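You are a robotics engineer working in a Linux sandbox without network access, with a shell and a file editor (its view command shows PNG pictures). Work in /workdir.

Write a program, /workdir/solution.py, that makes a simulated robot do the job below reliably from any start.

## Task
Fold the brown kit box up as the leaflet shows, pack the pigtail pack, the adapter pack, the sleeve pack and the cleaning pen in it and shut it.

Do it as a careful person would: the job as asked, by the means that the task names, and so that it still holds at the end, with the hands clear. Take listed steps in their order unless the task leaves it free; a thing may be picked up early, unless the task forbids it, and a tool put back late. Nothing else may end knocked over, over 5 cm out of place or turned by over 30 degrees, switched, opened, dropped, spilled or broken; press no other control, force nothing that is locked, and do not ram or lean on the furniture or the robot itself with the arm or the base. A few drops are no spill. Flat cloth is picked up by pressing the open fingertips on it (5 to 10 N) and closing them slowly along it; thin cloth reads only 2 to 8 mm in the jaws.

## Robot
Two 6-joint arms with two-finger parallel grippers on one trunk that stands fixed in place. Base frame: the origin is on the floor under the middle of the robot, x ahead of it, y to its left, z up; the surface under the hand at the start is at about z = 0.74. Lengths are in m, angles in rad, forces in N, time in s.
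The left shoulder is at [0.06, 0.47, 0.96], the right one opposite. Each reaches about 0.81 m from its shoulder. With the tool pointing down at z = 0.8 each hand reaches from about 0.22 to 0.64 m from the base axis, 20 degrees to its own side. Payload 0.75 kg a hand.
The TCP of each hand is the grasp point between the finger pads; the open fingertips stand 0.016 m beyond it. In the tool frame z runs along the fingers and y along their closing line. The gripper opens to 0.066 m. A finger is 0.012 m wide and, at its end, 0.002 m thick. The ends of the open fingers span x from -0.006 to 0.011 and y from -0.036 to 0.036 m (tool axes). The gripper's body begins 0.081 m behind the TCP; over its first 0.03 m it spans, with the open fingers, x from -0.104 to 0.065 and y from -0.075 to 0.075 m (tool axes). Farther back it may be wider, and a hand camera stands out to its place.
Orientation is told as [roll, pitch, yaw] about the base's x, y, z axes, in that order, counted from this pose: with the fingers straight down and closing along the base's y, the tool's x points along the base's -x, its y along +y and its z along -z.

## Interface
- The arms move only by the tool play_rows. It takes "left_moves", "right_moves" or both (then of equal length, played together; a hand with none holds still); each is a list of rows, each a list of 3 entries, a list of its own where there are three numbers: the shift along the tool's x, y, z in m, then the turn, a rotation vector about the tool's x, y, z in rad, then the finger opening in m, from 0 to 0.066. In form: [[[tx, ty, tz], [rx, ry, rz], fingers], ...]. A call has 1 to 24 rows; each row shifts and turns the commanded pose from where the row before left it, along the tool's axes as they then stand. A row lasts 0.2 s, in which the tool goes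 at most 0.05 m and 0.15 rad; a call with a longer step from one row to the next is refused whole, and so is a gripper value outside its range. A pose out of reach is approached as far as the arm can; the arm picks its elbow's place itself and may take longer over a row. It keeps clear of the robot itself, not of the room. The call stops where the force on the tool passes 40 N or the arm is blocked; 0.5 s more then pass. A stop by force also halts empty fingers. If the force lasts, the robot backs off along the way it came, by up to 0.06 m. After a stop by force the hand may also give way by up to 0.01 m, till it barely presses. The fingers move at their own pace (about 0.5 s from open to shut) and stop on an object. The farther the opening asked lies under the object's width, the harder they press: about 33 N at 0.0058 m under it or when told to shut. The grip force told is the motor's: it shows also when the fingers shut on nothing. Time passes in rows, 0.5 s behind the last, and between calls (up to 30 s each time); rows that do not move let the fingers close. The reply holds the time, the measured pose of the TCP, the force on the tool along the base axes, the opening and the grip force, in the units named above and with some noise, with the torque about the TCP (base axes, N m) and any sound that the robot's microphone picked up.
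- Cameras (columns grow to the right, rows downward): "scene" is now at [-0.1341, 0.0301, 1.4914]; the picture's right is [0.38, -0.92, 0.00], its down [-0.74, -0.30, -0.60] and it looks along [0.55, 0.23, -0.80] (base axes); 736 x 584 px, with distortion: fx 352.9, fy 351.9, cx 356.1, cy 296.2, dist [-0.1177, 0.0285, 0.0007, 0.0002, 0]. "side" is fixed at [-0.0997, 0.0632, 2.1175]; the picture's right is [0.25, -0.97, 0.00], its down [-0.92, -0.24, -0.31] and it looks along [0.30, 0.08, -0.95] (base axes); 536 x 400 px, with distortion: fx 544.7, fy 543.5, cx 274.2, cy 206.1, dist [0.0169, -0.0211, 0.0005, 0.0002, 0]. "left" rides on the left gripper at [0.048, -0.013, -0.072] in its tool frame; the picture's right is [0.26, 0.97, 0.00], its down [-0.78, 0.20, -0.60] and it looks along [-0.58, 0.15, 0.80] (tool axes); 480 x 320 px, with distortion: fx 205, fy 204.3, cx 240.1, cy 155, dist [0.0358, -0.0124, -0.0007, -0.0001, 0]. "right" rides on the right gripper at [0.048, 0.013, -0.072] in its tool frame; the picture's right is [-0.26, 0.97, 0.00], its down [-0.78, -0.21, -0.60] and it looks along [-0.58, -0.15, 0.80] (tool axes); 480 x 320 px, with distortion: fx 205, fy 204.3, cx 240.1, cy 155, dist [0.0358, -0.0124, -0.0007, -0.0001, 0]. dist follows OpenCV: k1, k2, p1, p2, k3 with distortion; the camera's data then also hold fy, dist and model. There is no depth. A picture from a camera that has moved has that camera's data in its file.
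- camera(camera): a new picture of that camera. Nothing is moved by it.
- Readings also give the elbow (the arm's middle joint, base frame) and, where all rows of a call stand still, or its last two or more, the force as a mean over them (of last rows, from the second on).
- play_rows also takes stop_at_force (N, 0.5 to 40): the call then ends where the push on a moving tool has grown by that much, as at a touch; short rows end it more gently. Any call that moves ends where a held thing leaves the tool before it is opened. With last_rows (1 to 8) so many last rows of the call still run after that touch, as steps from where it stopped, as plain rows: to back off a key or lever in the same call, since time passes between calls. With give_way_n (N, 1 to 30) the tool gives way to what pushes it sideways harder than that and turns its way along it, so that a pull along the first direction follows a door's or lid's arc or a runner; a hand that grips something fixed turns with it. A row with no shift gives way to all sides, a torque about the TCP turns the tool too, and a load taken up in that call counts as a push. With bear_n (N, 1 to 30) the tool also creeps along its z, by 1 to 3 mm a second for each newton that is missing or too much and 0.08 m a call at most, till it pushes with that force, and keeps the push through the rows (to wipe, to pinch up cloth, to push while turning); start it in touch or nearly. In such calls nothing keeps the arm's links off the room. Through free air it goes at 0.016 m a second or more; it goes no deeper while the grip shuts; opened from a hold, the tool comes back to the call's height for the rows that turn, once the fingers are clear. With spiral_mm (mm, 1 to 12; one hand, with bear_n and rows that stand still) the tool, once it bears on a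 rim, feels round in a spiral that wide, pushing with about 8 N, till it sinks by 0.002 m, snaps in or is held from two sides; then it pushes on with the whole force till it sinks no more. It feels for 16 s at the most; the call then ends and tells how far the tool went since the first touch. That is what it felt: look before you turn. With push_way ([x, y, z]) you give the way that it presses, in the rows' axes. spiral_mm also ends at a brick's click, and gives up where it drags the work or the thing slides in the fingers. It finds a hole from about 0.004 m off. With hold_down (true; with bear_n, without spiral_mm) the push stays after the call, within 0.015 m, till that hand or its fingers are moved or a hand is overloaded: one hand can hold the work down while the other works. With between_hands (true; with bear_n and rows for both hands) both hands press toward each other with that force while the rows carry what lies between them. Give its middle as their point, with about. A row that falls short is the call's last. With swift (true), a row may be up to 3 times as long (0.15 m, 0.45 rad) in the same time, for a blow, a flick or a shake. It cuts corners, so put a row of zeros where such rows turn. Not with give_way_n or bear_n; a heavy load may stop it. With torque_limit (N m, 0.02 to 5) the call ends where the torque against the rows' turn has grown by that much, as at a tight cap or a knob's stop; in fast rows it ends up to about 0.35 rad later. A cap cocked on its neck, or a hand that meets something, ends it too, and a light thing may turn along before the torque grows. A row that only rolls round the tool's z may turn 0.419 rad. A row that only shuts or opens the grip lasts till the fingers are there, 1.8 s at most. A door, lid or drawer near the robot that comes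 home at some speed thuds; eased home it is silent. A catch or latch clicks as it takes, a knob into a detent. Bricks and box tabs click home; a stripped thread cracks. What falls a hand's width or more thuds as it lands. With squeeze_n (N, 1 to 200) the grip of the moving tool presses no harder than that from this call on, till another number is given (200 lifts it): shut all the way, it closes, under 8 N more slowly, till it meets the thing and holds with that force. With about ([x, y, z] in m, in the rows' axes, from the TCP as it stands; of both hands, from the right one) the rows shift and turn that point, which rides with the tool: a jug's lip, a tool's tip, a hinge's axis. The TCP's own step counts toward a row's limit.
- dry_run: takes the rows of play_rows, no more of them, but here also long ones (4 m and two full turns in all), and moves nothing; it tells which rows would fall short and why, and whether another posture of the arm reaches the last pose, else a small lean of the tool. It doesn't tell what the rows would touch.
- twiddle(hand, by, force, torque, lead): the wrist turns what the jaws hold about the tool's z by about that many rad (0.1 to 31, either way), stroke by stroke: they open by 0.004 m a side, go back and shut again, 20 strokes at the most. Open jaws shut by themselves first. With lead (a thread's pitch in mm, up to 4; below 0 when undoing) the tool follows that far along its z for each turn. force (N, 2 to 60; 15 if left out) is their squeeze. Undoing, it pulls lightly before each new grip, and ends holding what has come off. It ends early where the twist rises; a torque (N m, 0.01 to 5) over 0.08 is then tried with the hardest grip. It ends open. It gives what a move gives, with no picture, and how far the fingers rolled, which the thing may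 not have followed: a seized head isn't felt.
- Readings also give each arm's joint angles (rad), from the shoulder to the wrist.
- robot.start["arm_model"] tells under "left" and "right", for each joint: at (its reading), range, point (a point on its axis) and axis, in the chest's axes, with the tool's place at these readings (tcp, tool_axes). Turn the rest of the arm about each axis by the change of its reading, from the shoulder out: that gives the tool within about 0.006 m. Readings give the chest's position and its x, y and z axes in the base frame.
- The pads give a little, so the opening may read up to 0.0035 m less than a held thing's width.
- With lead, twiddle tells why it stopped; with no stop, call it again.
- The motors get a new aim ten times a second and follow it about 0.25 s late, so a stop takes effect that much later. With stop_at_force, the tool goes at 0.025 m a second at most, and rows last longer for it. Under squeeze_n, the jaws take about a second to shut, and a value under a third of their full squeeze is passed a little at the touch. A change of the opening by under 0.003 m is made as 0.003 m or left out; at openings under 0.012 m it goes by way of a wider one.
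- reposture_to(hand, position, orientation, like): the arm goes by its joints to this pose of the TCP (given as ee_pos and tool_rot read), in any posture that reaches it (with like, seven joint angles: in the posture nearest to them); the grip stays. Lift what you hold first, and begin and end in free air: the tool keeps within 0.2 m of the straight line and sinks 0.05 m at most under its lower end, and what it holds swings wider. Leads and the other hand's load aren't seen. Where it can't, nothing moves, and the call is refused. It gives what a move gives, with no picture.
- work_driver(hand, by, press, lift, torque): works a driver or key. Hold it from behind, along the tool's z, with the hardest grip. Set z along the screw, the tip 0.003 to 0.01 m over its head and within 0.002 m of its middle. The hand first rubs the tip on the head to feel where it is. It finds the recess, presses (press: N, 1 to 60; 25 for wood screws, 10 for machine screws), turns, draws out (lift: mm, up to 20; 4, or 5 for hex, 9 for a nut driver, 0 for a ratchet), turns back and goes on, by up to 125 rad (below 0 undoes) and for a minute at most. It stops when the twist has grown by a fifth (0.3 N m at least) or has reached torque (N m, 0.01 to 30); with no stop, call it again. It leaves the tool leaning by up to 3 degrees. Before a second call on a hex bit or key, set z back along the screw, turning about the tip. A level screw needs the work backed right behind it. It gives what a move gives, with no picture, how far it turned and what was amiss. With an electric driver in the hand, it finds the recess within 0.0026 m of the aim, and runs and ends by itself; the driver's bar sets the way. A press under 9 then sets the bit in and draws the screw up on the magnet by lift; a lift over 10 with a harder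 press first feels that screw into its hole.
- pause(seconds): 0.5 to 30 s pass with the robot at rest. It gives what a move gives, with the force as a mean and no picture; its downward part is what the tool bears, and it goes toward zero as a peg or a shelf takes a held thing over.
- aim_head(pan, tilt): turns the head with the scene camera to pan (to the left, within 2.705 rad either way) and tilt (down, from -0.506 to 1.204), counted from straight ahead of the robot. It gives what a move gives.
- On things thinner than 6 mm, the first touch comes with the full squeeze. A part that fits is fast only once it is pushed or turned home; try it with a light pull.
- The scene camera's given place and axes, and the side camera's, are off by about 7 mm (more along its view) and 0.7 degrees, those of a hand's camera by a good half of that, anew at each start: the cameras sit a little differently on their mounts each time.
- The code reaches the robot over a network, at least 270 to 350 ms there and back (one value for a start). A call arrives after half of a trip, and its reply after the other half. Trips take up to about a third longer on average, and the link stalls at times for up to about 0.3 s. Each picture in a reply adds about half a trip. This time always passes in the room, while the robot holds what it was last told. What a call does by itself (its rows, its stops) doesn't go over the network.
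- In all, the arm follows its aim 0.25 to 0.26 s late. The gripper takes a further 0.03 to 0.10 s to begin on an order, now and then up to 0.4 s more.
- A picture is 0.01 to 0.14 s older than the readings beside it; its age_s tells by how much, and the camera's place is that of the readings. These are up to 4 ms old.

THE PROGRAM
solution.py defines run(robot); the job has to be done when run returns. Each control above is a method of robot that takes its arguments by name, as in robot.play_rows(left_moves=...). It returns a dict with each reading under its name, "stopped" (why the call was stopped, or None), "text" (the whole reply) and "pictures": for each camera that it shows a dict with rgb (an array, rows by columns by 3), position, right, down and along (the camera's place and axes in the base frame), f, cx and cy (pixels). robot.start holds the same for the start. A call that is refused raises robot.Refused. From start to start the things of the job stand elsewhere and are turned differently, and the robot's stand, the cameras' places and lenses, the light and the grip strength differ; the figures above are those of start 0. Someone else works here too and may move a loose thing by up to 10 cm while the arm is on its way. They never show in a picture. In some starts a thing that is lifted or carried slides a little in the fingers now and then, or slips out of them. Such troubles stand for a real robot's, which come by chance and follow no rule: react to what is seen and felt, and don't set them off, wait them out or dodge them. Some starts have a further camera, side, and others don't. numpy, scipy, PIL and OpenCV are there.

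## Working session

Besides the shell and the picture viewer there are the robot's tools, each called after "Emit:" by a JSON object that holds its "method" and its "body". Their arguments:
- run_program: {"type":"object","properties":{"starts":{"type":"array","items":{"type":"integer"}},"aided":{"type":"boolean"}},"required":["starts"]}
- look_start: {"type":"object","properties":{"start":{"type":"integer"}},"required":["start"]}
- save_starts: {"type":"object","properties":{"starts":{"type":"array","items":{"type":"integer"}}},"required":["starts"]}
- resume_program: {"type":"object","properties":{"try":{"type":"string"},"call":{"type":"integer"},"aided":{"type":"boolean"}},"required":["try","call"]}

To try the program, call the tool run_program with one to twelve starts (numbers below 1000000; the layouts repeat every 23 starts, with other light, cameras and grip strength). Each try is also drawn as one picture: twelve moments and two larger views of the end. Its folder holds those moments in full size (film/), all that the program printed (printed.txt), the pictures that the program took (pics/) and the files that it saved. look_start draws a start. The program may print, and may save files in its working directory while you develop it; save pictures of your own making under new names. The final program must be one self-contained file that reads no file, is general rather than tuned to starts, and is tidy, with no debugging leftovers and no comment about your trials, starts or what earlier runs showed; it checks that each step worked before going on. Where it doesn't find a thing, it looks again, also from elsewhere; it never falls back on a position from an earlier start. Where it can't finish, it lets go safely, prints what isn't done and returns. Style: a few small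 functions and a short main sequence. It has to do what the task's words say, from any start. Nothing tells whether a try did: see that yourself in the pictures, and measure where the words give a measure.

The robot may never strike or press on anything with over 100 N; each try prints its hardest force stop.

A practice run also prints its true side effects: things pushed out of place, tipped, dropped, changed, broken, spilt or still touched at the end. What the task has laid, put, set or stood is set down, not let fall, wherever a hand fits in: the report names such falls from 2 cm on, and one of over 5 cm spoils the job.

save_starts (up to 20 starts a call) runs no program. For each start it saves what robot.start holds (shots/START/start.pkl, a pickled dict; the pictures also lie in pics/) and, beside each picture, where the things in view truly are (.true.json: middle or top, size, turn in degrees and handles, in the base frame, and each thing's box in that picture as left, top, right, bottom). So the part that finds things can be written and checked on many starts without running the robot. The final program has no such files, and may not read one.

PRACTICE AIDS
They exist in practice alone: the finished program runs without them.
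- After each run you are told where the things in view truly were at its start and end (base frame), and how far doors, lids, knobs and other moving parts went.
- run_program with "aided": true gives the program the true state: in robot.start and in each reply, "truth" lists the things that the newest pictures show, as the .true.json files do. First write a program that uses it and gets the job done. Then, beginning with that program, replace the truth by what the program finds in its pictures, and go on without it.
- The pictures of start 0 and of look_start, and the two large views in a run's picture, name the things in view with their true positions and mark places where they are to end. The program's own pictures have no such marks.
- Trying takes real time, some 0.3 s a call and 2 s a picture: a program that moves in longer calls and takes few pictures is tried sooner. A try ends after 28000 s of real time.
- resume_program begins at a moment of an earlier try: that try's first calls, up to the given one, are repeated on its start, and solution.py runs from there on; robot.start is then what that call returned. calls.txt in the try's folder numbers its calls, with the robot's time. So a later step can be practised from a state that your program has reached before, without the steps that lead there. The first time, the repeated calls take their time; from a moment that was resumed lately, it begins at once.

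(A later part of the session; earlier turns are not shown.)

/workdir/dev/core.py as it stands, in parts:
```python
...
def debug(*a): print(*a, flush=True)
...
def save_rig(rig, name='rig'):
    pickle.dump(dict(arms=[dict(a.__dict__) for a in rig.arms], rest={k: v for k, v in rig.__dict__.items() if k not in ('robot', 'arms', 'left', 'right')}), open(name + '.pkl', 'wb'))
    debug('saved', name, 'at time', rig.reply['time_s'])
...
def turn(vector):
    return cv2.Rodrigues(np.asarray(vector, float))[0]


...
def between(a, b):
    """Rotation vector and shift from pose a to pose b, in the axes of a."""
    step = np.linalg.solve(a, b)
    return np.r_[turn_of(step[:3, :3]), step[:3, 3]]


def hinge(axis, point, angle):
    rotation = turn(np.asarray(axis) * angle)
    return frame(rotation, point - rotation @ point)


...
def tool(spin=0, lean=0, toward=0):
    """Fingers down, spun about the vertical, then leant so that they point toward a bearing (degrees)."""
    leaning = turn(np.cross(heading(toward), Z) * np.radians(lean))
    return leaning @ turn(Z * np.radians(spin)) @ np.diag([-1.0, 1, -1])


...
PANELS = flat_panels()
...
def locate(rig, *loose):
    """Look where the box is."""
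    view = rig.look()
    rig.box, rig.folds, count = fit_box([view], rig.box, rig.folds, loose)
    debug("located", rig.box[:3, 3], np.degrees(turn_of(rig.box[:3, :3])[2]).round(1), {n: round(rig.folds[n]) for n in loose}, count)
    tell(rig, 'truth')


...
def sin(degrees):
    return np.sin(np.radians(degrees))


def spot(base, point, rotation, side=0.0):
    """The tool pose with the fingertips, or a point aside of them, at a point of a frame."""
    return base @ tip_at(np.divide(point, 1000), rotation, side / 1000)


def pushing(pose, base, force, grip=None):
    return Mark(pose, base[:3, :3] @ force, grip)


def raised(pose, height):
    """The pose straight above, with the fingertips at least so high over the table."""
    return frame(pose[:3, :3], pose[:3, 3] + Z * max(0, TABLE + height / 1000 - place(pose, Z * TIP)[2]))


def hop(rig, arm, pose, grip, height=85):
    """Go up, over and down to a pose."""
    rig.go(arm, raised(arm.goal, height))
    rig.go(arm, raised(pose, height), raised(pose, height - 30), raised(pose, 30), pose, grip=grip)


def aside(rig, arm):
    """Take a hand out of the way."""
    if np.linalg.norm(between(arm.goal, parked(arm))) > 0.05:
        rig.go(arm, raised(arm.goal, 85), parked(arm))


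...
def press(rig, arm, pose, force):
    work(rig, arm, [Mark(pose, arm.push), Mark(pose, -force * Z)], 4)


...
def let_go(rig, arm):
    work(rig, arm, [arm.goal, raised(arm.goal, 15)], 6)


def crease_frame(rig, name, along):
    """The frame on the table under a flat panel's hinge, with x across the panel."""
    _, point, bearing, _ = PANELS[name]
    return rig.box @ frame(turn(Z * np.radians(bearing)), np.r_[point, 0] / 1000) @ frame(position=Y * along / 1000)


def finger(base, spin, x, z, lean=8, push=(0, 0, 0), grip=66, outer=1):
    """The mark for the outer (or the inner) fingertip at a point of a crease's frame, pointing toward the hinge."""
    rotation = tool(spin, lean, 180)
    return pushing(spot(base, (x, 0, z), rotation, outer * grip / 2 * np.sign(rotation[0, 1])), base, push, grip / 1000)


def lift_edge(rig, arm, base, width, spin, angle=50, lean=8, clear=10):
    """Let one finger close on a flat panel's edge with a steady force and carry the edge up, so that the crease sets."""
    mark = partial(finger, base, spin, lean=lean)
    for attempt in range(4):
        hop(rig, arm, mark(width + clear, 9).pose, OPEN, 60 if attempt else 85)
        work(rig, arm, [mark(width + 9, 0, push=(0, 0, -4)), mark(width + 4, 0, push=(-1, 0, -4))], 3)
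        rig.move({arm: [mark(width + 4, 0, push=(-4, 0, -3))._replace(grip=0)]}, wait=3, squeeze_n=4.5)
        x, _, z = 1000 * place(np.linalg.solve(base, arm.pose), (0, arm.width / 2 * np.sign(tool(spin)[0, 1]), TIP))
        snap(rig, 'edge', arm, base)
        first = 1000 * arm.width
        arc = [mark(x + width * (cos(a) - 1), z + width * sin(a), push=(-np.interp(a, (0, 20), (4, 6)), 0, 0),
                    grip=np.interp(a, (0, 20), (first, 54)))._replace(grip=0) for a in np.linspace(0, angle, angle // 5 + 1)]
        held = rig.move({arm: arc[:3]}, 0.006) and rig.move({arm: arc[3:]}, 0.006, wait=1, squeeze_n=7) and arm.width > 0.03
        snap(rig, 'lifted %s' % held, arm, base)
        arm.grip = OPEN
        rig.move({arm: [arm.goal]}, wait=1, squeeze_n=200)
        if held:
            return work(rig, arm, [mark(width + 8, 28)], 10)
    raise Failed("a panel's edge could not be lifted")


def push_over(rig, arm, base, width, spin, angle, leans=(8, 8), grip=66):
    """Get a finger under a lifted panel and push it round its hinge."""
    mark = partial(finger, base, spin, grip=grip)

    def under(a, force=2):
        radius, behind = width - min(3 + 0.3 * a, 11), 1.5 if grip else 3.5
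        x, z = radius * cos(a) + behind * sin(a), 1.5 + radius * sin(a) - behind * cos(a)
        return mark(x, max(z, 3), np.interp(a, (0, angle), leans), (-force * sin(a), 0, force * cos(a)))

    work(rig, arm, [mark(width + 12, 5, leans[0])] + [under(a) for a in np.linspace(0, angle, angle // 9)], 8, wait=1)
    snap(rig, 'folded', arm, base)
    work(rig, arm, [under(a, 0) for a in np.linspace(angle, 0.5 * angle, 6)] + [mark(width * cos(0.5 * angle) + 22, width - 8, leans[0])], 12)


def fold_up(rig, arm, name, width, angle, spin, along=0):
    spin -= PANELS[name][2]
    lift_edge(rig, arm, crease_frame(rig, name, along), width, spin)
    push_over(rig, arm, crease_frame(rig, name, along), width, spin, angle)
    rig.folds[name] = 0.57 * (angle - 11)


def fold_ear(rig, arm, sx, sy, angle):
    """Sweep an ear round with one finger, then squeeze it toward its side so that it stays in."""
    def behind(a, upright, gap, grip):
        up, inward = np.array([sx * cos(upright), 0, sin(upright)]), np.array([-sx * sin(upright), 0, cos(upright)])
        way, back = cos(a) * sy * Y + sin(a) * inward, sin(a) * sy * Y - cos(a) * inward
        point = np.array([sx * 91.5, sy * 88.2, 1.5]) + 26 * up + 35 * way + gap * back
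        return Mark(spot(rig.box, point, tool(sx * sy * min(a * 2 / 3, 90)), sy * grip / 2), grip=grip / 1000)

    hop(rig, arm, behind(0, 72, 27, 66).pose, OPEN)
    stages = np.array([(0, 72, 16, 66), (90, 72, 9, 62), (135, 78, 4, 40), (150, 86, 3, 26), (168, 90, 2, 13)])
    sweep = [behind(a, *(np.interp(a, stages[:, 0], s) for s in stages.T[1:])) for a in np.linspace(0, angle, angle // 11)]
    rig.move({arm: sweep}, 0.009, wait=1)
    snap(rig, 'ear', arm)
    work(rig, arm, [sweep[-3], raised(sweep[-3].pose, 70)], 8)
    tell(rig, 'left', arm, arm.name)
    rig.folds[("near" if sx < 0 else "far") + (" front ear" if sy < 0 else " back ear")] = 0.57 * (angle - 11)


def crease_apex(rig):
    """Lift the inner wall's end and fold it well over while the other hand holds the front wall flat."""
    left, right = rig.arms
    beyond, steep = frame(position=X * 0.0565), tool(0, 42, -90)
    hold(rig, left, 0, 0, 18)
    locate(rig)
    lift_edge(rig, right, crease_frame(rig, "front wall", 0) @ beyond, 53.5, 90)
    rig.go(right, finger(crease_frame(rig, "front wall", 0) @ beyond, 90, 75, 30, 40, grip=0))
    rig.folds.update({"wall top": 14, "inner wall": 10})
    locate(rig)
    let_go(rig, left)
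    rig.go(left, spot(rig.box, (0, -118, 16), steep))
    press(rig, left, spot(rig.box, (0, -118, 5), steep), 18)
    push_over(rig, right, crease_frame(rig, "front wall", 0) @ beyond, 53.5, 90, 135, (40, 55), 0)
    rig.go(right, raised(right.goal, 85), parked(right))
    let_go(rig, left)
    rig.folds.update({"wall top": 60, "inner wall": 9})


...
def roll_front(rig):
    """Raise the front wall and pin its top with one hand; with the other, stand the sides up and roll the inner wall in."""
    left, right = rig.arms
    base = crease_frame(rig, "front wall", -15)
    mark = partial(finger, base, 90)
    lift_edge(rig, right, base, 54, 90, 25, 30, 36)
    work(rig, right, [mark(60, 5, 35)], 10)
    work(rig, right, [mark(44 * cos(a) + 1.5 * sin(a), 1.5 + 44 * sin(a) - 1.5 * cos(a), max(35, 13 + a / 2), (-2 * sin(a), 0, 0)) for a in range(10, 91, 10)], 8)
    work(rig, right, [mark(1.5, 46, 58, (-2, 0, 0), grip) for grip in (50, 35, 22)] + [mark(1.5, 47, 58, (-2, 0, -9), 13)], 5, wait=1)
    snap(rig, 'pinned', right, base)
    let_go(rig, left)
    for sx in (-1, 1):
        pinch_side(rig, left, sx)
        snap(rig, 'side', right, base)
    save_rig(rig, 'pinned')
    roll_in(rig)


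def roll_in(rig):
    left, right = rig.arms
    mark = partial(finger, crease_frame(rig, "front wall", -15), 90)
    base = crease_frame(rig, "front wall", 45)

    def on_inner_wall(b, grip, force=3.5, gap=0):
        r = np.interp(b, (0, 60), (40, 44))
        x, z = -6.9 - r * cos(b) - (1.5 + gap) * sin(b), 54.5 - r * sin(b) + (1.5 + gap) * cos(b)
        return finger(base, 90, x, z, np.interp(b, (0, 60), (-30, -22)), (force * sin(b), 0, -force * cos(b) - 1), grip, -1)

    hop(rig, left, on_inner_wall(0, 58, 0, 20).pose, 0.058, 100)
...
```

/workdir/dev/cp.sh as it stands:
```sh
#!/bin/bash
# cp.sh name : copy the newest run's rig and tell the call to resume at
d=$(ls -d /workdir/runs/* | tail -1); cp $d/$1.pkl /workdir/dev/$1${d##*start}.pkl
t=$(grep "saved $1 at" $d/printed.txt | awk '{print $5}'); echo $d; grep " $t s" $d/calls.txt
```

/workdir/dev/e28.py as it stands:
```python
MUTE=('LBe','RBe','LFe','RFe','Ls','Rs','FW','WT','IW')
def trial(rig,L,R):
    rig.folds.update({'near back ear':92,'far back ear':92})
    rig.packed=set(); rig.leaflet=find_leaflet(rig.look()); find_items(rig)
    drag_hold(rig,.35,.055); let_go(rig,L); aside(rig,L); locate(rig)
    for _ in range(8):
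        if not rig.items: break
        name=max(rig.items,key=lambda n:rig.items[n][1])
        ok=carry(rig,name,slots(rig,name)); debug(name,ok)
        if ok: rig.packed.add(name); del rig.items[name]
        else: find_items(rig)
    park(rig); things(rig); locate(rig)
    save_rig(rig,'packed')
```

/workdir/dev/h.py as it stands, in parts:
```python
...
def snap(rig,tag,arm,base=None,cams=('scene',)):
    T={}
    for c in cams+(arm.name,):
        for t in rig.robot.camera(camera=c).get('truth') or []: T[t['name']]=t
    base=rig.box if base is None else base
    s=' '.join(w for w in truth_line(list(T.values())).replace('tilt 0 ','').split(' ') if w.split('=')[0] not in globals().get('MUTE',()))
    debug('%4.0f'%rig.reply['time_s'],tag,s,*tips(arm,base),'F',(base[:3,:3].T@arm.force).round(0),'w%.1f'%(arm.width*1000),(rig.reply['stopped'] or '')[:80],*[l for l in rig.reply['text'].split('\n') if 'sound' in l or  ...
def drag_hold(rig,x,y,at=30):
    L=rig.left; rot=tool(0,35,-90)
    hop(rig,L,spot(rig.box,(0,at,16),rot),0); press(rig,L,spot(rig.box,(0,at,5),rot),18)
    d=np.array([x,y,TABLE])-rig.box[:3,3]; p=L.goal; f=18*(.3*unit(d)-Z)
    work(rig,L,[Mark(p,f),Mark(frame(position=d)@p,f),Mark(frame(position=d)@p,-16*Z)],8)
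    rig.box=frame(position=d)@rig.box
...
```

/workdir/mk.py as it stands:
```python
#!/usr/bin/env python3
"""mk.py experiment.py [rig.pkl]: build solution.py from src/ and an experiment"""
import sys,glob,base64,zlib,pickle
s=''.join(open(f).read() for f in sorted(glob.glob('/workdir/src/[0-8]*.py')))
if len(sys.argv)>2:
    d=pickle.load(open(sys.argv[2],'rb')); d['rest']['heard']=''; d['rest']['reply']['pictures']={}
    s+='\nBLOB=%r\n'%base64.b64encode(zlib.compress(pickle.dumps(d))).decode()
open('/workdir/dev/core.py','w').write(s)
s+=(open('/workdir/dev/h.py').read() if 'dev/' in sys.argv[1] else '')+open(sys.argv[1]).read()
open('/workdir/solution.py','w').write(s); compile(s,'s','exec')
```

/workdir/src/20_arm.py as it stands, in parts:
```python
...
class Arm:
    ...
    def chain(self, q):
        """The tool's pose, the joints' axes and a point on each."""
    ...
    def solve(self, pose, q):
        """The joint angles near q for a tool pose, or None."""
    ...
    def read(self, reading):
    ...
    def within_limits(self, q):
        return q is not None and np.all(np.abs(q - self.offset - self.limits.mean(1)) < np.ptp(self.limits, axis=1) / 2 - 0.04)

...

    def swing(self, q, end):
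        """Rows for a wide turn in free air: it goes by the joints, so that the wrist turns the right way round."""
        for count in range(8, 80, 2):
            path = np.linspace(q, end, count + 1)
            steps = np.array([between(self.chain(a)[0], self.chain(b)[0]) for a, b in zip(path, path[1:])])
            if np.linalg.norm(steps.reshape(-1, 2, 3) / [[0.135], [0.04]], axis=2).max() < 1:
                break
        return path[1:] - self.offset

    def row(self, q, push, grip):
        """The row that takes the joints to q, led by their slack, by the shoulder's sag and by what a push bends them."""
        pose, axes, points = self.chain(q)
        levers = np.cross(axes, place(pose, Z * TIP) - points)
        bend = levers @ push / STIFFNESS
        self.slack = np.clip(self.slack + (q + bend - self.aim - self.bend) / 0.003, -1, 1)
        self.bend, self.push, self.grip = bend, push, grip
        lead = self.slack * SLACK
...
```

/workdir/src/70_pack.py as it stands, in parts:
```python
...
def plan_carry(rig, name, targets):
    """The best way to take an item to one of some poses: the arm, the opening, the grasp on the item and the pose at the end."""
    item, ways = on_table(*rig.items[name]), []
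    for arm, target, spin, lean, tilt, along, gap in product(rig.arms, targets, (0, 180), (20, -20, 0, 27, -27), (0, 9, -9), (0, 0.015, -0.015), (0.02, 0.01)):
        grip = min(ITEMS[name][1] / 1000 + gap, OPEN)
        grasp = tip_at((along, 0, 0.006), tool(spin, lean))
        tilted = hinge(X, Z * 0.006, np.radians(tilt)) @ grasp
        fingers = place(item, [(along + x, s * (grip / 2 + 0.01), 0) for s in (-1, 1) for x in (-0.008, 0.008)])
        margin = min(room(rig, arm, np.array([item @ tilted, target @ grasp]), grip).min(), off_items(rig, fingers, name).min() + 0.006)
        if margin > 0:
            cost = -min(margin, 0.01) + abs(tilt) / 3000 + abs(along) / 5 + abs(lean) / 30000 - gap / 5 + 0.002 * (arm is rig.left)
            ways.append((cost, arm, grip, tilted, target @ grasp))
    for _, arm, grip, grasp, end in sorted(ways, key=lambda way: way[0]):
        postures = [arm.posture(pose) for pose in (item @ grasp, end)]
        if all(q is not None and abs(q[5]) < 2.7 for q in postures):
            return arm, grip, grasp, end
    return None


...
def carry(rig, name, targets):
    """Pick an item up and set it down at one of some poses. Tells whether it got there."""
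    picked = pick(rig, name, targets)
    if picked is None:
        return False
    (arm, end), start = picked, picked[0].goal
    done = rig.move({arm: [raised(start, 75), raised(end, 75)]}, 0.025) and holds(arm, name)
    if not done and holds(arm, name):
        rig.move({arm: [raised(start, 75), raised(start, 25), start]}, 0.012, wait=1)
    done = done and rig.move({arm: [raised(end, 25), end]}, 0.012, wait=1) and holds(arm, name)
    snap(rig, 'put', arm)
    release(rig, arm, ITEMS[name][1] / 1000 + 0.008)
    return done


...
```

```bash
cd /workdir && python3 - <<'EOF'
s=open('src/20_arm.py').read()
a=s.index('    def swing'); b=s.index('    def row')
s=s[:a]+'''    def swing(self, q, end):
        """Rows for a wide turn in free air: it goes by the joints, so that the wrist turns the right way round, and arches a little."""
        def arched(part):
            joints = q + part * (end - q)
            pose = self.chain(joints)[0]
            pose[2, 3] = max(pose[2, 3], np.interp(part, (0, 1), heights) + 0.025 * np.sin(np.pi * part))
            higher = self.solve(pose, joints)
            return higher if self.within_limits(higher) else joints

        heights = [self.chain(joints)[0][2, 3] for joints in (q, end)]
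        poses = [self.chain(arched(part))[0] for part in np.linspace(0, 1, 9)]
        steps = np.array([between(a, b) for a, b in zip(poses, poses[1:])])
        count = 1 + int(8 * np.linalg.norm(steps.reshape(-1, 2, 3) / [[0.13], [0.038]], axis=2).max())
        return [arched(part) - self.offset for part in np.arange(1, count + 1) / count]

'''+s[b:]
open('src/20_arm.py','w').write(s)
s=open('src/70_pack.py').read()
s=s.replace('''raised(start, 75), raised(end, 75)]}, 0.025)''','''raised(start, 85), raised(end, 85)]}, 0.025)''').replace("[raised(start, 75), raised(start, 25)","[raised(start, 85), raised(start, 25)")
s=s.replace('''        if margin > 0:
            cost = -min(margin, 0.01) +''','''        if margin > 0:
            cost = abs(between(item, target)[2]) / 1000 - min(margin, 0.01) +''')
open('src/70_pack.py','w').write(s)
s=open('dev/e28.py').read()
s=s.replace("debug(name,ok)","debug(name,ok); locate(rig)")
open('dev/e28.py','w').write(s)
EOF
./mk.py dev/e28.py dev/tray7.pkl
```

```text
(no output)
```

Emit:
{"method": "resume_program", "body": {"try": "058_start7", "call": 261, "aided": true}}

```text
start 7: the program ran to its end; ended at 629 s after 98 calls; force stops 0; side effects: none; picture: runs/061_start7/film.png
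truly, at the start (base frame, m): brown kit box middle [0.398, 0.134, 0.741], turned 4.0 degrees; pigtail pack middle [0.546, -0.128, 0.75], turned 83.0 degrees; brown kit box inside top [0.398, 0.136, 0.743], turned 4.0 degrees; adapter pack middle [0.391, -0.226, 0.751], turned 18.0 degrees; sleeve pack middle [0.463, -0.126, 0.749], turned 102.0 degrees; cleaning pen middle [0.318, -0.105, 0.749], turned -67.0 degrees; brown kit box left side middle [0.28, 0.125, 0.741], turned to 0.0 degrees (shut 90.0, open 0.0); brown kit box inner wall middle [0.411, -0.043, 0.741], turned to -0.0 degrees (shut 90.0, open 0.0); brown kit box left back ear middle [0.271, 0.242, 0.741], turned to 0.0 degrees (shut 90.0, open 0.0); brown kit box back wall middle [0.389, 0.252, 0.741], turned to -0.0 degrees (shut 90.0, open 0.0); brown kit box left front ear middle [0.289, 0.008, 0.741], turned to -0.0 degrees (shut 90.0, open 0.0); brown kit box wall top middle [0.409, -0.013, 0.741], turned to -0.0 degrees (shut 90.0, open 0.0); brown kit box front wall middle [0.407, 0.016, 0.741], turned to -0.0 degrees (shut 90.0, open 0.0); brown kit box right side middle [0.515, 0.143, 0.741], turned to 0.0 degrees (shut 90.0, open 0.0); brown kit box right back ear middle [0.506, 0.261, 0.741], turned to 0.0 degrees (shut 90.0, open 0.0); brown kit box left lid wing middle [0.272, 0.36, 0.741], turned to 0.0 degrees (shut 90.0, open 0.0)
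truly, at the end (base frame, m): brown kit box middle [0.348, 0.061, 0.741], turned -1.0 degrees; pigtail pack middle [0.309, 0.031, 0.753], turned 89.0 degrees; brown kit box inside top [0.348, 0.063, 0.743], turned -1.0 degrees; adapter pack middle [0.308, 0.1, 0.754], turned 89.0 degrees; sleeve pack middle [0.386, 0.029, 0.752], turned 89.0 degrees; cleaning pen middle [0.354, 0.082, 0.752], turned -91.0 degrees; brown kit box left lid wing middle [0.243, 0.297, 0.742], turned to 0.0 degrees (shut 90.0, open 0.0); brown kit box lid flap middle [0.352, 0.401, 0.742], turned to 0.1 degrees (shut 90.0, open 0.0); brown kit box lid middle [0.35, 0.292, 0.741], turned to -0.0 degrees (shut 90.0, open 0.0); brown kit box left back ear middle [0.286, 0.149, 0.768], turned to 92.0 degrees (shut 90.0, open 0.0); brown kit box back wall middle [0.349, 0.179, 0.741], turned to 0.0 degrees (shut 90.0, open 0.0); brown kit box right lid wing middle [0.458, 0.294, 0.742], turned to 0.0 degrees (shut 90.0, open 0.0); brown kit box right back ear middle [0.411, 0.147, 0.768], turned to 91.8 degrees (shut 90.0, open 0.0); brown kit box left side middle [0.256, 0.062, 0.768], turned to 89.5 degrees (shut 90.0, open 0.0); brown kit box wall top middle [0.346, -0.028, 0.794], turned to 93.4 degrees (shut 90.0, open 0.0)
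truly, parts that move: brown kit box left side turns from 90 (shut) to 0 (open) degrees: 0 at the start, 0 to 89.7 on the way, 89.5 at the end; brown kit box inner wall turns from 90 (shut) to 0 (open) degrees: -0 at the start, -0 to 85.8 on the way, 85.8 at the end; brown kit box left back ear turns from 90 (shut) to 0 (open) degrees: 0 at the start, 0 to 92 on the way, 92 at the end; brown kit box back wall turns from 90 (shut) to 0 (open) degrees: -0 at the start, -0 to -0 on the way, 0 at the end; brown kit box left front ear turns from 90 (shut) to 0 (open) degrees: -0 at the start, -0 to -0 on the way, -0 at the end; brown kit box wall top turns from 90 (shut) to 0 (open) degrees: -0 at the start, -0 to 93.4 on the way, 93.4 at the end; brown kit box front wall turns from 90 (shut) to 0 (open) degrees: -0 at the start, -0 to 89.5 on the way, 89.5 at the end; brown kit box right side turns from 90 (shut) to 0 (open) degrees: 0 at the start, 0 to 89.7 on the way, 89.7 at the end
742] yaw 0.0 | [-1.4 -7.2  6.9] [-1.5 10.2  7. ] F [ 2. -4.  3.] w17.4 
 543 put box [0.348, 0.061, 0.741] yaw 0.0 | [-0.3 28.1 10.1] [17.1 28.2 10.1] F [ -6. -10.   6.] w17.4 
cleaning pen True
located [0.3537 0.0602 0.74  ] -0.7 {} 260
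  548 truth box [0.348, 0.061, 0.741] yaw 0.0 tilt 0 | WT=93 Rs=90 RBe=92 IW=86 Ls=90 FW=90 LBe=92 
items {'ada': (np.float64(0.26), array([ 0.411, -0.208, -1.421])), 'pig': (np.float64(0.32), array([ 0.551, -0.132,  1.381])), 'sle': (np.float64(0.64), array([ 0.47 , -0.126, -1.361]))}
 557 at item box [0.348, 0.061, 0.741] yaw 0.0 | [ -2.9 -25.1   8.6] [-3.1 29.2  8.6] F [ 3. -7.  3.] w54.3 
 561 gripped box [0.348, 0.061, 0.741] yaw 0.0 | [ -3.5 -12.5   8.4] [-3.5 20.5  8.6] F [ 1. -2.  3.] w33.0 
 567 put box [0.349, 0.061, 0.741] yaw 0.0 | [ 22.7 -28.5  11.4] [ 55.7 -28.3  11.4] F [-3. -4.  7.] w33.0 
sleeve pack True
located [0.3535 0.0607 0.74  ] -0.7 {} 242
  572 truth box [0.349, 0.061, 0.741] yaw 0.0 tilt 0 | WT=93 IW=86 FW=90 Rs=90 RBe=92 Ls=90 LBe=92 
items {'ada': (np.float64(0.25), array([ 0.4  , -0.229,  0.484])), 'pig': (np.float64(0.62), array([ 0.553, -0.128,  1.461]))}
 580 at item box [0.349, 0.061, 0.741] yaw 0.0 | [ -3.  -33.3   6.8] [-2.9 32.5  6.8] F [ 6. -9.  2.] w65.8 
 584 gripped box [0.349, 0.061, 0.741] yaw 0.0 | [ -4.7 -23.    7.1] [-4.6 23.8  7.1] F [  6. -10.   2.] w46.8 
 592 put box [0.349, 0.061, 0.741] yaw 0.0 | [-60.6 -27.8   9.9] [-13.8 -27.4  10.2] F [ 1. -1.  6.] w46.8 
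pigtail pack True
located [0.353  0.0603 0.74  ] -0.9 {} 196
  596 truth box [0.348, 0.061, 0.741] yaw -1.0 tilt 0 | WT=93 IW=86 FW=90 Ls=90 LBe=92 Rs=90 RBe=92 
items {'ada': (np.float64(0.55), array([ 0.398, -0.225,  0.334]))}
 606 at item box [0.348, 0.061, 0.741] yaw -1.0 | [  1.2 -30.3   6.2] [ 1.2 31.6  6.5] F [-5. -2.  4.] w61.9 
 610 gripped box [0.348, 0.061, 0.741] yaw -1.0 | [  3.1 -19.9   6.6] [ 3.3 20.9  6.6] F [-1.  0.  4.] w40.8 
 618 put box [0.348, 0.061, 0.741] yaw -1.0 | [-19.1  41.3   9.5] [-59.9  40.9   9.3] F [ -5. -11.   7.] w40.8 
adapter pack True
located [0.353  0.0603 0.74  ] -0.9 {} 262
  623 truth box [0.348, 0.061, 0.741] yaw -1.0 tilt 0 | Ls=90 LBe=92 WT=93 RBe=92 IW=86 FW=90 Rs=90 
[('pig', [-44.0, -30.0, 13.0], 89.0, 0), ('ada', [-46.0, 39.0, 14.0], 89.0, 0), ('sle', [33.0, -31.0, 12.0], 89.0, 0), ('cle', [1.0, 22.0, 12.0], -91.0, 0)]
located [0.3508 0.0602 0.74  ] -1.3 {} 267
  628 truth box [0.348, 0.061, 0.741] yaw -1.0 tilt 0 | LBe=92 RBe=92 Ls=90 WT=93 
saved packed at time 627.5
```

```bash
cd /workdir && dev/cp.sh packed && python3 - <<'EOF'
s=open('src/60_fold.py').read()
a=s.index('def finger('); b=s.index('def lift_edge')
s=s[:a]+'''def finger(base, attitude, x, z, lean=8, push=(0, 0, 0), grip=66, outer=1):
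    """The mark for the outer (or the inner) fingertip at a point of a crease's frame, leant from an attitude toward the hinge."""
    rotation = turn(Y * np.radians(lean)) @ attitude
    return pushing(spot(base, (x, 0, z), rotation, outer * grip / 2 * np.sign(rotation[0, 1])), base, push, grip / 1000)


'''+s[b:]
s=s.replace("def lift_edge(rig, arm, base, width, spin,","def lift_edge(rig, arm, base, width, attitude,").replace("partial(finger, base, spin, lean=lean)","partial(finger, base, attitude, lean=lean)").replace("np.sign(tool(spin)[0, 1])","np.sign(attitude[0, 1])")
s=s.replace("def push_over(rig, arm, base, width, spin,","def push_over(rig, arm, base, width, attitude,").replace("partial(finger, base, spin, grip=grip)","partial(finger, base, attitude, grip=grip)")
a=s.index('def fold_up'); b=s.index('def fold_ear')
s=s[:a]+'''def fold_up(rig, arm, name, width, angle, attitude, along=0):
    base, attitude = crease_frame(rig, name, along), turn(-Z * np.radians(PANELS[name][2])) @ attitude
    lift_edge(rig, arm, base, width, attitude)
    push_over(rig, arm, base, width, attitude, angle)
    rig.folds[name] = 0.57 * (angle - 11)


'''+s[b:]
open('src/60_fold.py','w').write(s)
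s=open('src/65_front.py').read()
s=s.replace("53.5, 90","53.5, tool(90)").replace("beyond, 90,","beyond, tool(90),").replace("partial(finger, base, 90)","partial(finger, base, tool(90))").replace("base, 54, 90,","base, 54, tool(90),").replace("-15), 90)","-15), tool(90))").replace("finger(base, 90,","finger(base, tool(90),")
open('src/65_front.py','w').write(s)
open('dev/e29.py','w').write('''MUTE=('LBe','RBe','LFe','RFe','Ls','Rs','FW','WT','IW')
def trial(rig,L,R):
    drag_hold(rig,.385,-.075,190); let_go(rig,L); aside(rig,L); locate(rig)
    rot=tool(65,24,65)
    rot=tool(60,24,70)
    hop(rig,R,spot(rig.box,(0,185,16),rot),0,100); press(rig,R,spot(rig.box,(0,185,6),rot),18); snap(rig,'held',R); locate(rig)
    save_rig(rig,'lidheld')
    fold_up(rig,L,'flap',44.2,115,tool(0),0); snap(rig,'flap',L)
    fold_up(rig,L,'far wing',43.2,178,tool(90,18,-90),35); snap(rig,'far',L)
    fold_up(rig,L,'near wing',43.2,178,tool(90,18,-90),-35); snap(rig,'near',L)
    aside(rig,L); locate(rig,'flap','far wing','near wing')
    save_rig(rig,'wings')
''')
EOF
./mk.py dev/e29.py dev/packed7.pkl && dev/fake.py && python3 - <<'EOF'
import sys; sys.path.insert(0,'/workdir/dev')
from core import *
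print(turn(Y*np.radians(8))@tool(90)-tool(90,8,180))
EOF
```

```text
/workdir/runs/061_start7
356 627.5 s play_rows
ok, about 98 s
[[ 0.  0.  0.]
 [ 0.  0. -0.]
 [ 0.  0.  0.]]
```

Emit:
{"method": "resume_program", "body": {"try": "061_start7", "call": 356, "aided": true}}

```text
start 7: the program ran to its end; ended at 652 s after 10 calls; force stops 0; side effects: none; picture: runs/062_start7/film.png
truly, at the start (base frame, m): brown kit box middle [0.398, 0.134, 0.741], turned 4.0 degrees; pigtail pack middle [0.546, -0.128, 0.75], turned 83.0 degrees; brown kit box inside top [0.398, 0.136, 0.743], turned 4.0 degrees; adapter pack middle [0.391, -0.226, 0.751], turned 18.0 degrees; sleeve pack middle [0.463, -0.126, 0.749], turned 102.0 degrees; cleaning pen middle [0.318, -0.105, 0.749], turned -67.0 degrees; brown kit box left side middle [0.28, 0.125, 0.741], turned to 0.0 degrees (shut 90.0, open 0.0); brown kit box inner wall middle [0.411, -0.043, 0.741], turned to -0.0 degrees (shut 90.0, open 0.0); brown kit box left back ear middle [0.271, 0.242, 0.741], turned to 0.0 degrees (shut 90.0, open 0.0); brown kit box back wall middle [0.389, 0.252, 0.741], turned to -0.0 degrees (shut 90.0, open 0.0); brown kit box left front ear middle [0.289, 0.008, 0.741], turned to -0.0 degrees (shut 90.0, open 0.0); brown kit box wall top middle [0.409, -0.013, 0.741], turned to -0.0 degrees (shut 90.0, open 0.0); brown kit box front wall middle [0.407, 0.016, 0.741], turned to -0.0 degrees (shut 90.0, open 0.0); brown kit box right side middle [0.515, 0.143, 0.741], turned to 0.0 degrees (shut 90.0, open 0.0); brown kit box right back ear middle [0.506, 0.261, 0.741], turned to 0.0 degrees (shut 90.0, open 0.0); brown kit box left lid wing middle [0.272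, 0.36, 0.741], turned to 0.0 degrees (shut 90.0, open 0.0)
truly, at the end (base frame, m): brown kit box middle [0.374, -0.062, 0.741], turned -3.0 degrees; pigtail pack middle [0.33, -0.088, 0.753], turned 84.0 degrees; brown kit box inside top [0.374, -0.06, 0.743], turned -3.0 degrees; adapter pack middle [0.337, -0.02, 0.754], turned 84.0 degrees; sleeve pack middle [0.41, -0.094, 0.752], turned 85.0 degrees; cleaning pen middle [0.382, -0.041, 0.752], turned -95.0 degrees; brown kit box lid middle [0.387, 0.169, 0.741], turned to 0.0 degrees (shut 90.0, open 0.0); brown kit box back wall middle [0.381, 0.056, 0.741], turned to -0.0 degrees (shut 90.0, open 0.0); brown kit box left back ear middle [0.317, 0.028, 0.768], turned to 92.0 degrees (shut 90.0, open 0.0); brown kit box right back ear middle [0.441, 0.022, 0.768], turned to 91.8 degrees (shut 90.0, open 0.0); brown kit box left lid wing middle [0.279, 0.178, 0.742], turned to 0.2 degrees (shut 90.0, open 0.0); brown kit box right lid wing middle [0.495, 0.167, 0.742], turned to 0.1 degrees (shut 90.0, open 0.0); brown kit box lid flap middle [0.393, 0.277, 0.742], turned to 0.1 degrees (shut 90.0, open 0.0); brown kit box left side middle [0.283, -0.057, 0.768], turned to 89.5 degrees (shut 90.0, open 0.0); brown kit box right side middle [0.466, -0.067, 0.768], turned to 89.6 degrees (shut 90.0, open 0.0); brown kit box inner wall middle [0.37, -0.147, 0.768], turned to 85.8 degrees (shut 90.0, open 0.0)
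truly, parts that move: brown kit box left side turns from 90 (shut) to 0 (open) degrees: 0 at the start, 0 to 89.7 on the way, 89.5 at the end; brown kit box inner wall turns from 90 (shut) to 0 (open) degrees: -0 at the start, -0 to 85.8 on the way, 85.8 at the end; brown kit box left back ear turns from 90 (shut) to 0 (open) degrees: 0 at the start, 0 to 92 on the way, 92 at the end; brown kit box back wall turns from 90 (shut) to 0 (open) degrees: -0 at the start, -0 to -0 on the way, -0 at the end; brown kit box left front ear turns from 90 (shut) to 0 (open) degrees: -0 at the start, -0 to -0 on the way, -0 at the end; brown kit box wall top turns from 90 (shut) to 0 (open) degrees: -0 at the start, -0 to 93.4 on the way, 93.4 at the end; brown kit box front wall turns from 90 (shut) to 0 (open) degrees: -0 at the start, -0 to 89.5 on the way, 89.5 at the end; brown kit box right side turns from 90 (shut) to 0 (open) degrees: 0 at the start, 0 to 89.7 on the way, 89.6 at the end
located [ 0.3784 -0.0621  0.74  ] -3.5 {} 287
  645 truth box [0.374, -0.062, 0.741] yaw -3.0 tilt 0 | WT=93 FW=90 IW=86 Ls=90 
FAILED the right hand does not reach [0.387 0.116 0.762]
```

```bash
cd /workdir && sed -i 's/drag_hold(rig,.385,-.075,190)/drag_hold(rig,.388,-.1,190)/' dev/e29.py && ./mk.py dev/e29.py dev/packed7.pkl && dev/fake.py
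```

```text
ok, about 98 s
```

Emit:
{"method": "resume_program", "body": {"try": "061_start7", "call": 356, "aided": true}}

```text
start 7: the program ran to its end; ended at 785 s after 107 calls; force stops 0; side effects: kit box lid is still touched; picture: runs/063_start7/film.png
truly, at the start (base frame, m): brown kit box middle [0.398, 0.134, 0.741], turned 4.0 degrees; pigtail pack middle [0.546, -0.128, 0.75], turned 83.0 degrees; brown kit box inside top [0.398, 0.136, 0.743], turned 4.0 degrees; adapter pack middle [0.391, -0.226, 0.751], turned 18.0 degrees; sleeve pack middle [0.463, -0.126, 0.749], turned 102.0 degrees; cleaning pen middle [0.318, -0.105, 0.749], turned -67.0 degrees; brown kit box left side middle [0.28, 0.125, 0.741], turned to 0.0 degrees (shut 90.0, open 0.0); brown kit box inner wall middle [0.411, -0.043, 0.741], turned to -0.0 degrees (shut 90.0, open 0.0); brown kit box left back ear middle [0.271, 0.242, 0.741], turned to 0.0 degrees (shut 90.0, open 0.0); brown kit box back wall middle [0.389, 0.252, 0.741], turned to -0.0 degrees (shut 90.0, open 0.0); brown kit box left front ear middle [0.289, 0.008, 0.741], turned to -0.0 degrees (shut 90.0, open 0.0); brown kit box wall top middle [0.409, -0.013, 0.741], turned to -0.0 degrees (shut 90.0, open 0.0); brown kit box front wall middle [0.407, 0.016, 0.741], turned to -0.0 degrees (shut 90.0, open 0.0); brown kit box right side middle [0.515, 0.143, 0.741], turned to 0.0 degrees (shut 90.0, open 0.0); brown kit box right back ear middle [0.506, 0.261, 0.741], turned to 0.0 degrees (shut 90.0, open 0.0); brown kit box left lid wing middle [0.272, 0.36, 0.741], turned to 0.0 degrees (shut 90.0, open 0.0)
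truly, at the end (base frame, m): brown kit box middle [0.371, -0.089, 0.741], turned -5.0 degrees; pigtail pack middle [0.325, -0.112, 0.753], turned 82.0 degrees; brown kit box inside top [0.371, -0.087, 0.743], turned -5.0 degrees; adapter pack middle [0.336, -0.045, 0.754], turned 82.0 degrees; sleeve pack middle [0.406, -0.122, 0.752], turned 83.0 degrees; cleaning pen middle [0.38, -0.068, 0.752], turned -97.0 degrees; brown kit box lid middle [0.392, 0.142, 0.741], turned to 0.0 degrees (shut 90.0, open 0.0); brown kit box back wall middle [0.382, 0.029, 0.741], turned to -0.0 degrees (shut 90.0, open 0.0); brown kit box left lid wing middle [0.285, 0.155, 0.742], turned to 0.1 degrees (shut 90.0, open 0.0); brown kit box left back ear middle [0.317, 0.004, 0.768], turned to 92.0 degrees (shut 90.0, open 0.0); brown kit box lid flap middle [0.401, 0.245, 0.755], turned to 38.5 degrees (shut 90.0, open 0.0); brown kit box right lid wing middle [0.499, 0.136, 0.742], turned to 0.2 degrees (shut 90.0, open 0.0); brown kit box left side middle [0.28, -0.08, 0.768], turned to 89.6 degrees (shut 90.0, open 0.0); brown kit box right side middle [0.463, -0.097, 0.768], turned to 89.6 degrees (shut 90.0, open 0.0); brown kit box inner wall middle [0.364, -0.173, 0.768], turned to 85.9 degrees (shut 90.0, open 0.0); brown kit box wall top middle [0.363, -0.177, 0.794], turned to 93.3 degrees (shut 90.0, open 0.0)
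truly, parts that move: brown kit box left side turns from 90 (shut) to 0 (open) degrees: 0 at the start, 0 to 89.6 on the way, 89.6 at the end; brown kit box inner wall turns from 90 (shut) to 0 (open) degrees: -0 at the start, -0 to 85.9 on the way, 85.9 at the end; brown kit box left back ear turns from 90 (shut) to 0 (open) degrees: 0 at the start, 0 to 92 on the way, 92 at the end; brown kit box back wall turns from 90 (shut) to 0 (open) degrees: -0 at the start, -0 to -0 on the way, -0 at the end; brown kit box left front ear turns from 90 (shut) to 0 (open) degrees: -0 at the start, -0 to -0 on the way, -0 at the end; brown kit box wall top turns from 90 (shut) to 0 (open) degrees: -0 at the start, -0 to 93.4 on the way, 93.3 at the end; brown kit box front wall turns from 90 (shut) to 0 (open) degrees: -0 at the start, -0 to 89.5 on the way, 89.5 at the end; brown kit box right side turns from 90 (shut) to 0 (open) degrees: 0 at the start, 0 to 89.7 on the way, 89.6 at the end
] yaw -3.0 tilt 0 | WT=93 FW=90 IW=86 Ls=90 
 656 held box [0.374, -0.085, 0.741] yaw -3.0 | [ -0.4 183.8   5.5] [ -0.4 183.8   5.5] F [-1. -1. 21.] w0.0 
located [ 0.383  -0.0857  0.74  ] -2.8 {} 169
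  656 truth box [0.374, -0.086, 0.741] yaw -3.0 tilt 0 | LBe=92 RBe=92 Ls=90 Rs=90 IW=86 
saved lidheld at time 656.2
 667 edge box [0.373, -0.087, 0.742] yaw -4.0 | [-16.5  -1.   10.3] [43.5 -0.7  1.6] F [8. 2. 5.] w60.6 
 672 lifted True box [0.373, -0.087, 0.741] yaw -4.0 | Fl=11 [-44.9   8.   46.1] [-1.8  6.1 39.2] F [ 0. -0. -5.] w43.7 
 680 folded box [0.373, -0.088, 0.741] yaw -4.0 | Fl=75 [-56.  -12.7  41.3] [ 9.3 -9.8 32.4] F [22. 11.  7.] w66.0 
 683 flap box [0.373, -0.088, 0.741] yaw -4.0 | Fl=39 [ -2.2 295.8  44.2] [ -2.2 360.7  34.8] F [ 6. -3. -4.] w65.5 
 693 edge box [0.373, -0.088, 0.742] yaw -4.0 | Fl=39 [45.1  1.   3. ] [-15.4   1.   11.5] F [16. -2. -3.] w61.1 
 698 lifted False box [0.373, -0.088, 0.742] yaw -4.0 | Fl=39 [ -4.2 -16.5  34. ] [-32.7 -15.1  39.3] F [ 9. -5. -4.] w29.1 
 707 edge box [0.374, -0.087, 0.742] yaw -3.0 | Fl=39 [43.4 -0.7  3.4] [-15.5  -0.2  12. ] F [12. -1. -3.] w59.5 
 712 lifted True box [0.375, -0.087, 0.742] yaw -3.0 | Fl=38 [ -5.2 -16.5  33.8] [-35.8 -15.   39.6] F [ 7. -3. -5.] w31.2 
 721 folded box [0.375, -0.087, 0.741] yaw -3.0 | Fl=38 [-34.9  -4.1   4.9] [-99.5  -3.9  14.3] F [-2.  2. 10.] w65.3 
 725 far box [0.375, -0.087, 0.741] yaw -3.0 | Fl=38 [108.6 276.9  35. ] [ 43.3 277.3  44.2] F [-7.  3.  2.] w66.0 
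 734 edge box [0.374, -0.087, 0.741] yaw -3.0 | Fl=38 [-16.2   0.5  10.5] [44.6  0.8  1.6] F [12. -3.  5.] w61.4 
 739 lifted False box [0.373, -0.088, 0.742] yaw -4.0 | Lw=1 Fl=38 [-21.4  -3.7  43.4] [-13.5  -3.3  42. ] F [ 1.  1. -4.] w8.1 
 748 edge box [0.373, -0.088, 0.741] yaw -4.0 | Fl=38 [-18.1   0.6  11.3] [42.8  0.7  1.9] F [10. -4.  4.] w61.6 
 754 lifted False box [0.373, -0.088, 0.742] yaw -4.0 | Lw=1 Fl=38 [-18.5  -3.6  44.2] [-18.5  -3.6  44.2] F [ 0.  1. -5.] w0.0 
 763 edge box [0.372, -0.088, 0.742] yaw -4.0 | Lw=1 Fl=38 [-19.4   1.9  10.8] [41.3  1.7  1.5] F [10. -4.  2.] w61.4 
 768 lifted False box [0.372, -0.088, 0.741] yaw -5.0 | Fl=38 [-32.6  -3.4  46.5] [-10.9  -2.5  42.6] F [-2.  2. -5.] w22.1 
 777 edge box [0.371, -0.089, 0.741] yaw -5.0 | Fl=38 [-18.6   1.5  11.4] [38.7  2.1  2.6] F [ 8. -2.  3.] w58.0 
 783 lifted False box [0.371, -0.089, 0.741] yaw -5.0 | Fl=38 [-22.6  -3.2  45.3] [-22.6  -3.2  45.3] F [ 1.  0. -6.] w0.0 
FAILED a panel's edge could not be lifted
```

```bash
cd /workdir && ls runs/063_start7/pics | grep png | tr '\n' ' '
```

```text
425_scene.png 426_scene.png 430_scene.png 431_right.png 432_scene.png 433_scene.png 438_scene.png 439_left.png 442_scene.png 443_left.png 447_scene.png 448_left.png 450_scene.png 451_left.png 456_scene.png 457_left.png 460_scene.png 461_left.png 467_scene.png 468_left.png 471_scene.png 472_left.png 476_scene.png 477_left.png 479_scene.png 480_left.png 485_scene.png 486_left.png 489_scene.png 490_left.png 496_scene.png 497_left.png 500_scene.png 501_left.png 507_scene.png 508_left.png 511_scene.png 512_left.png 518_scene.png 519_left.png 522_scene.png 523_left.png 
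```

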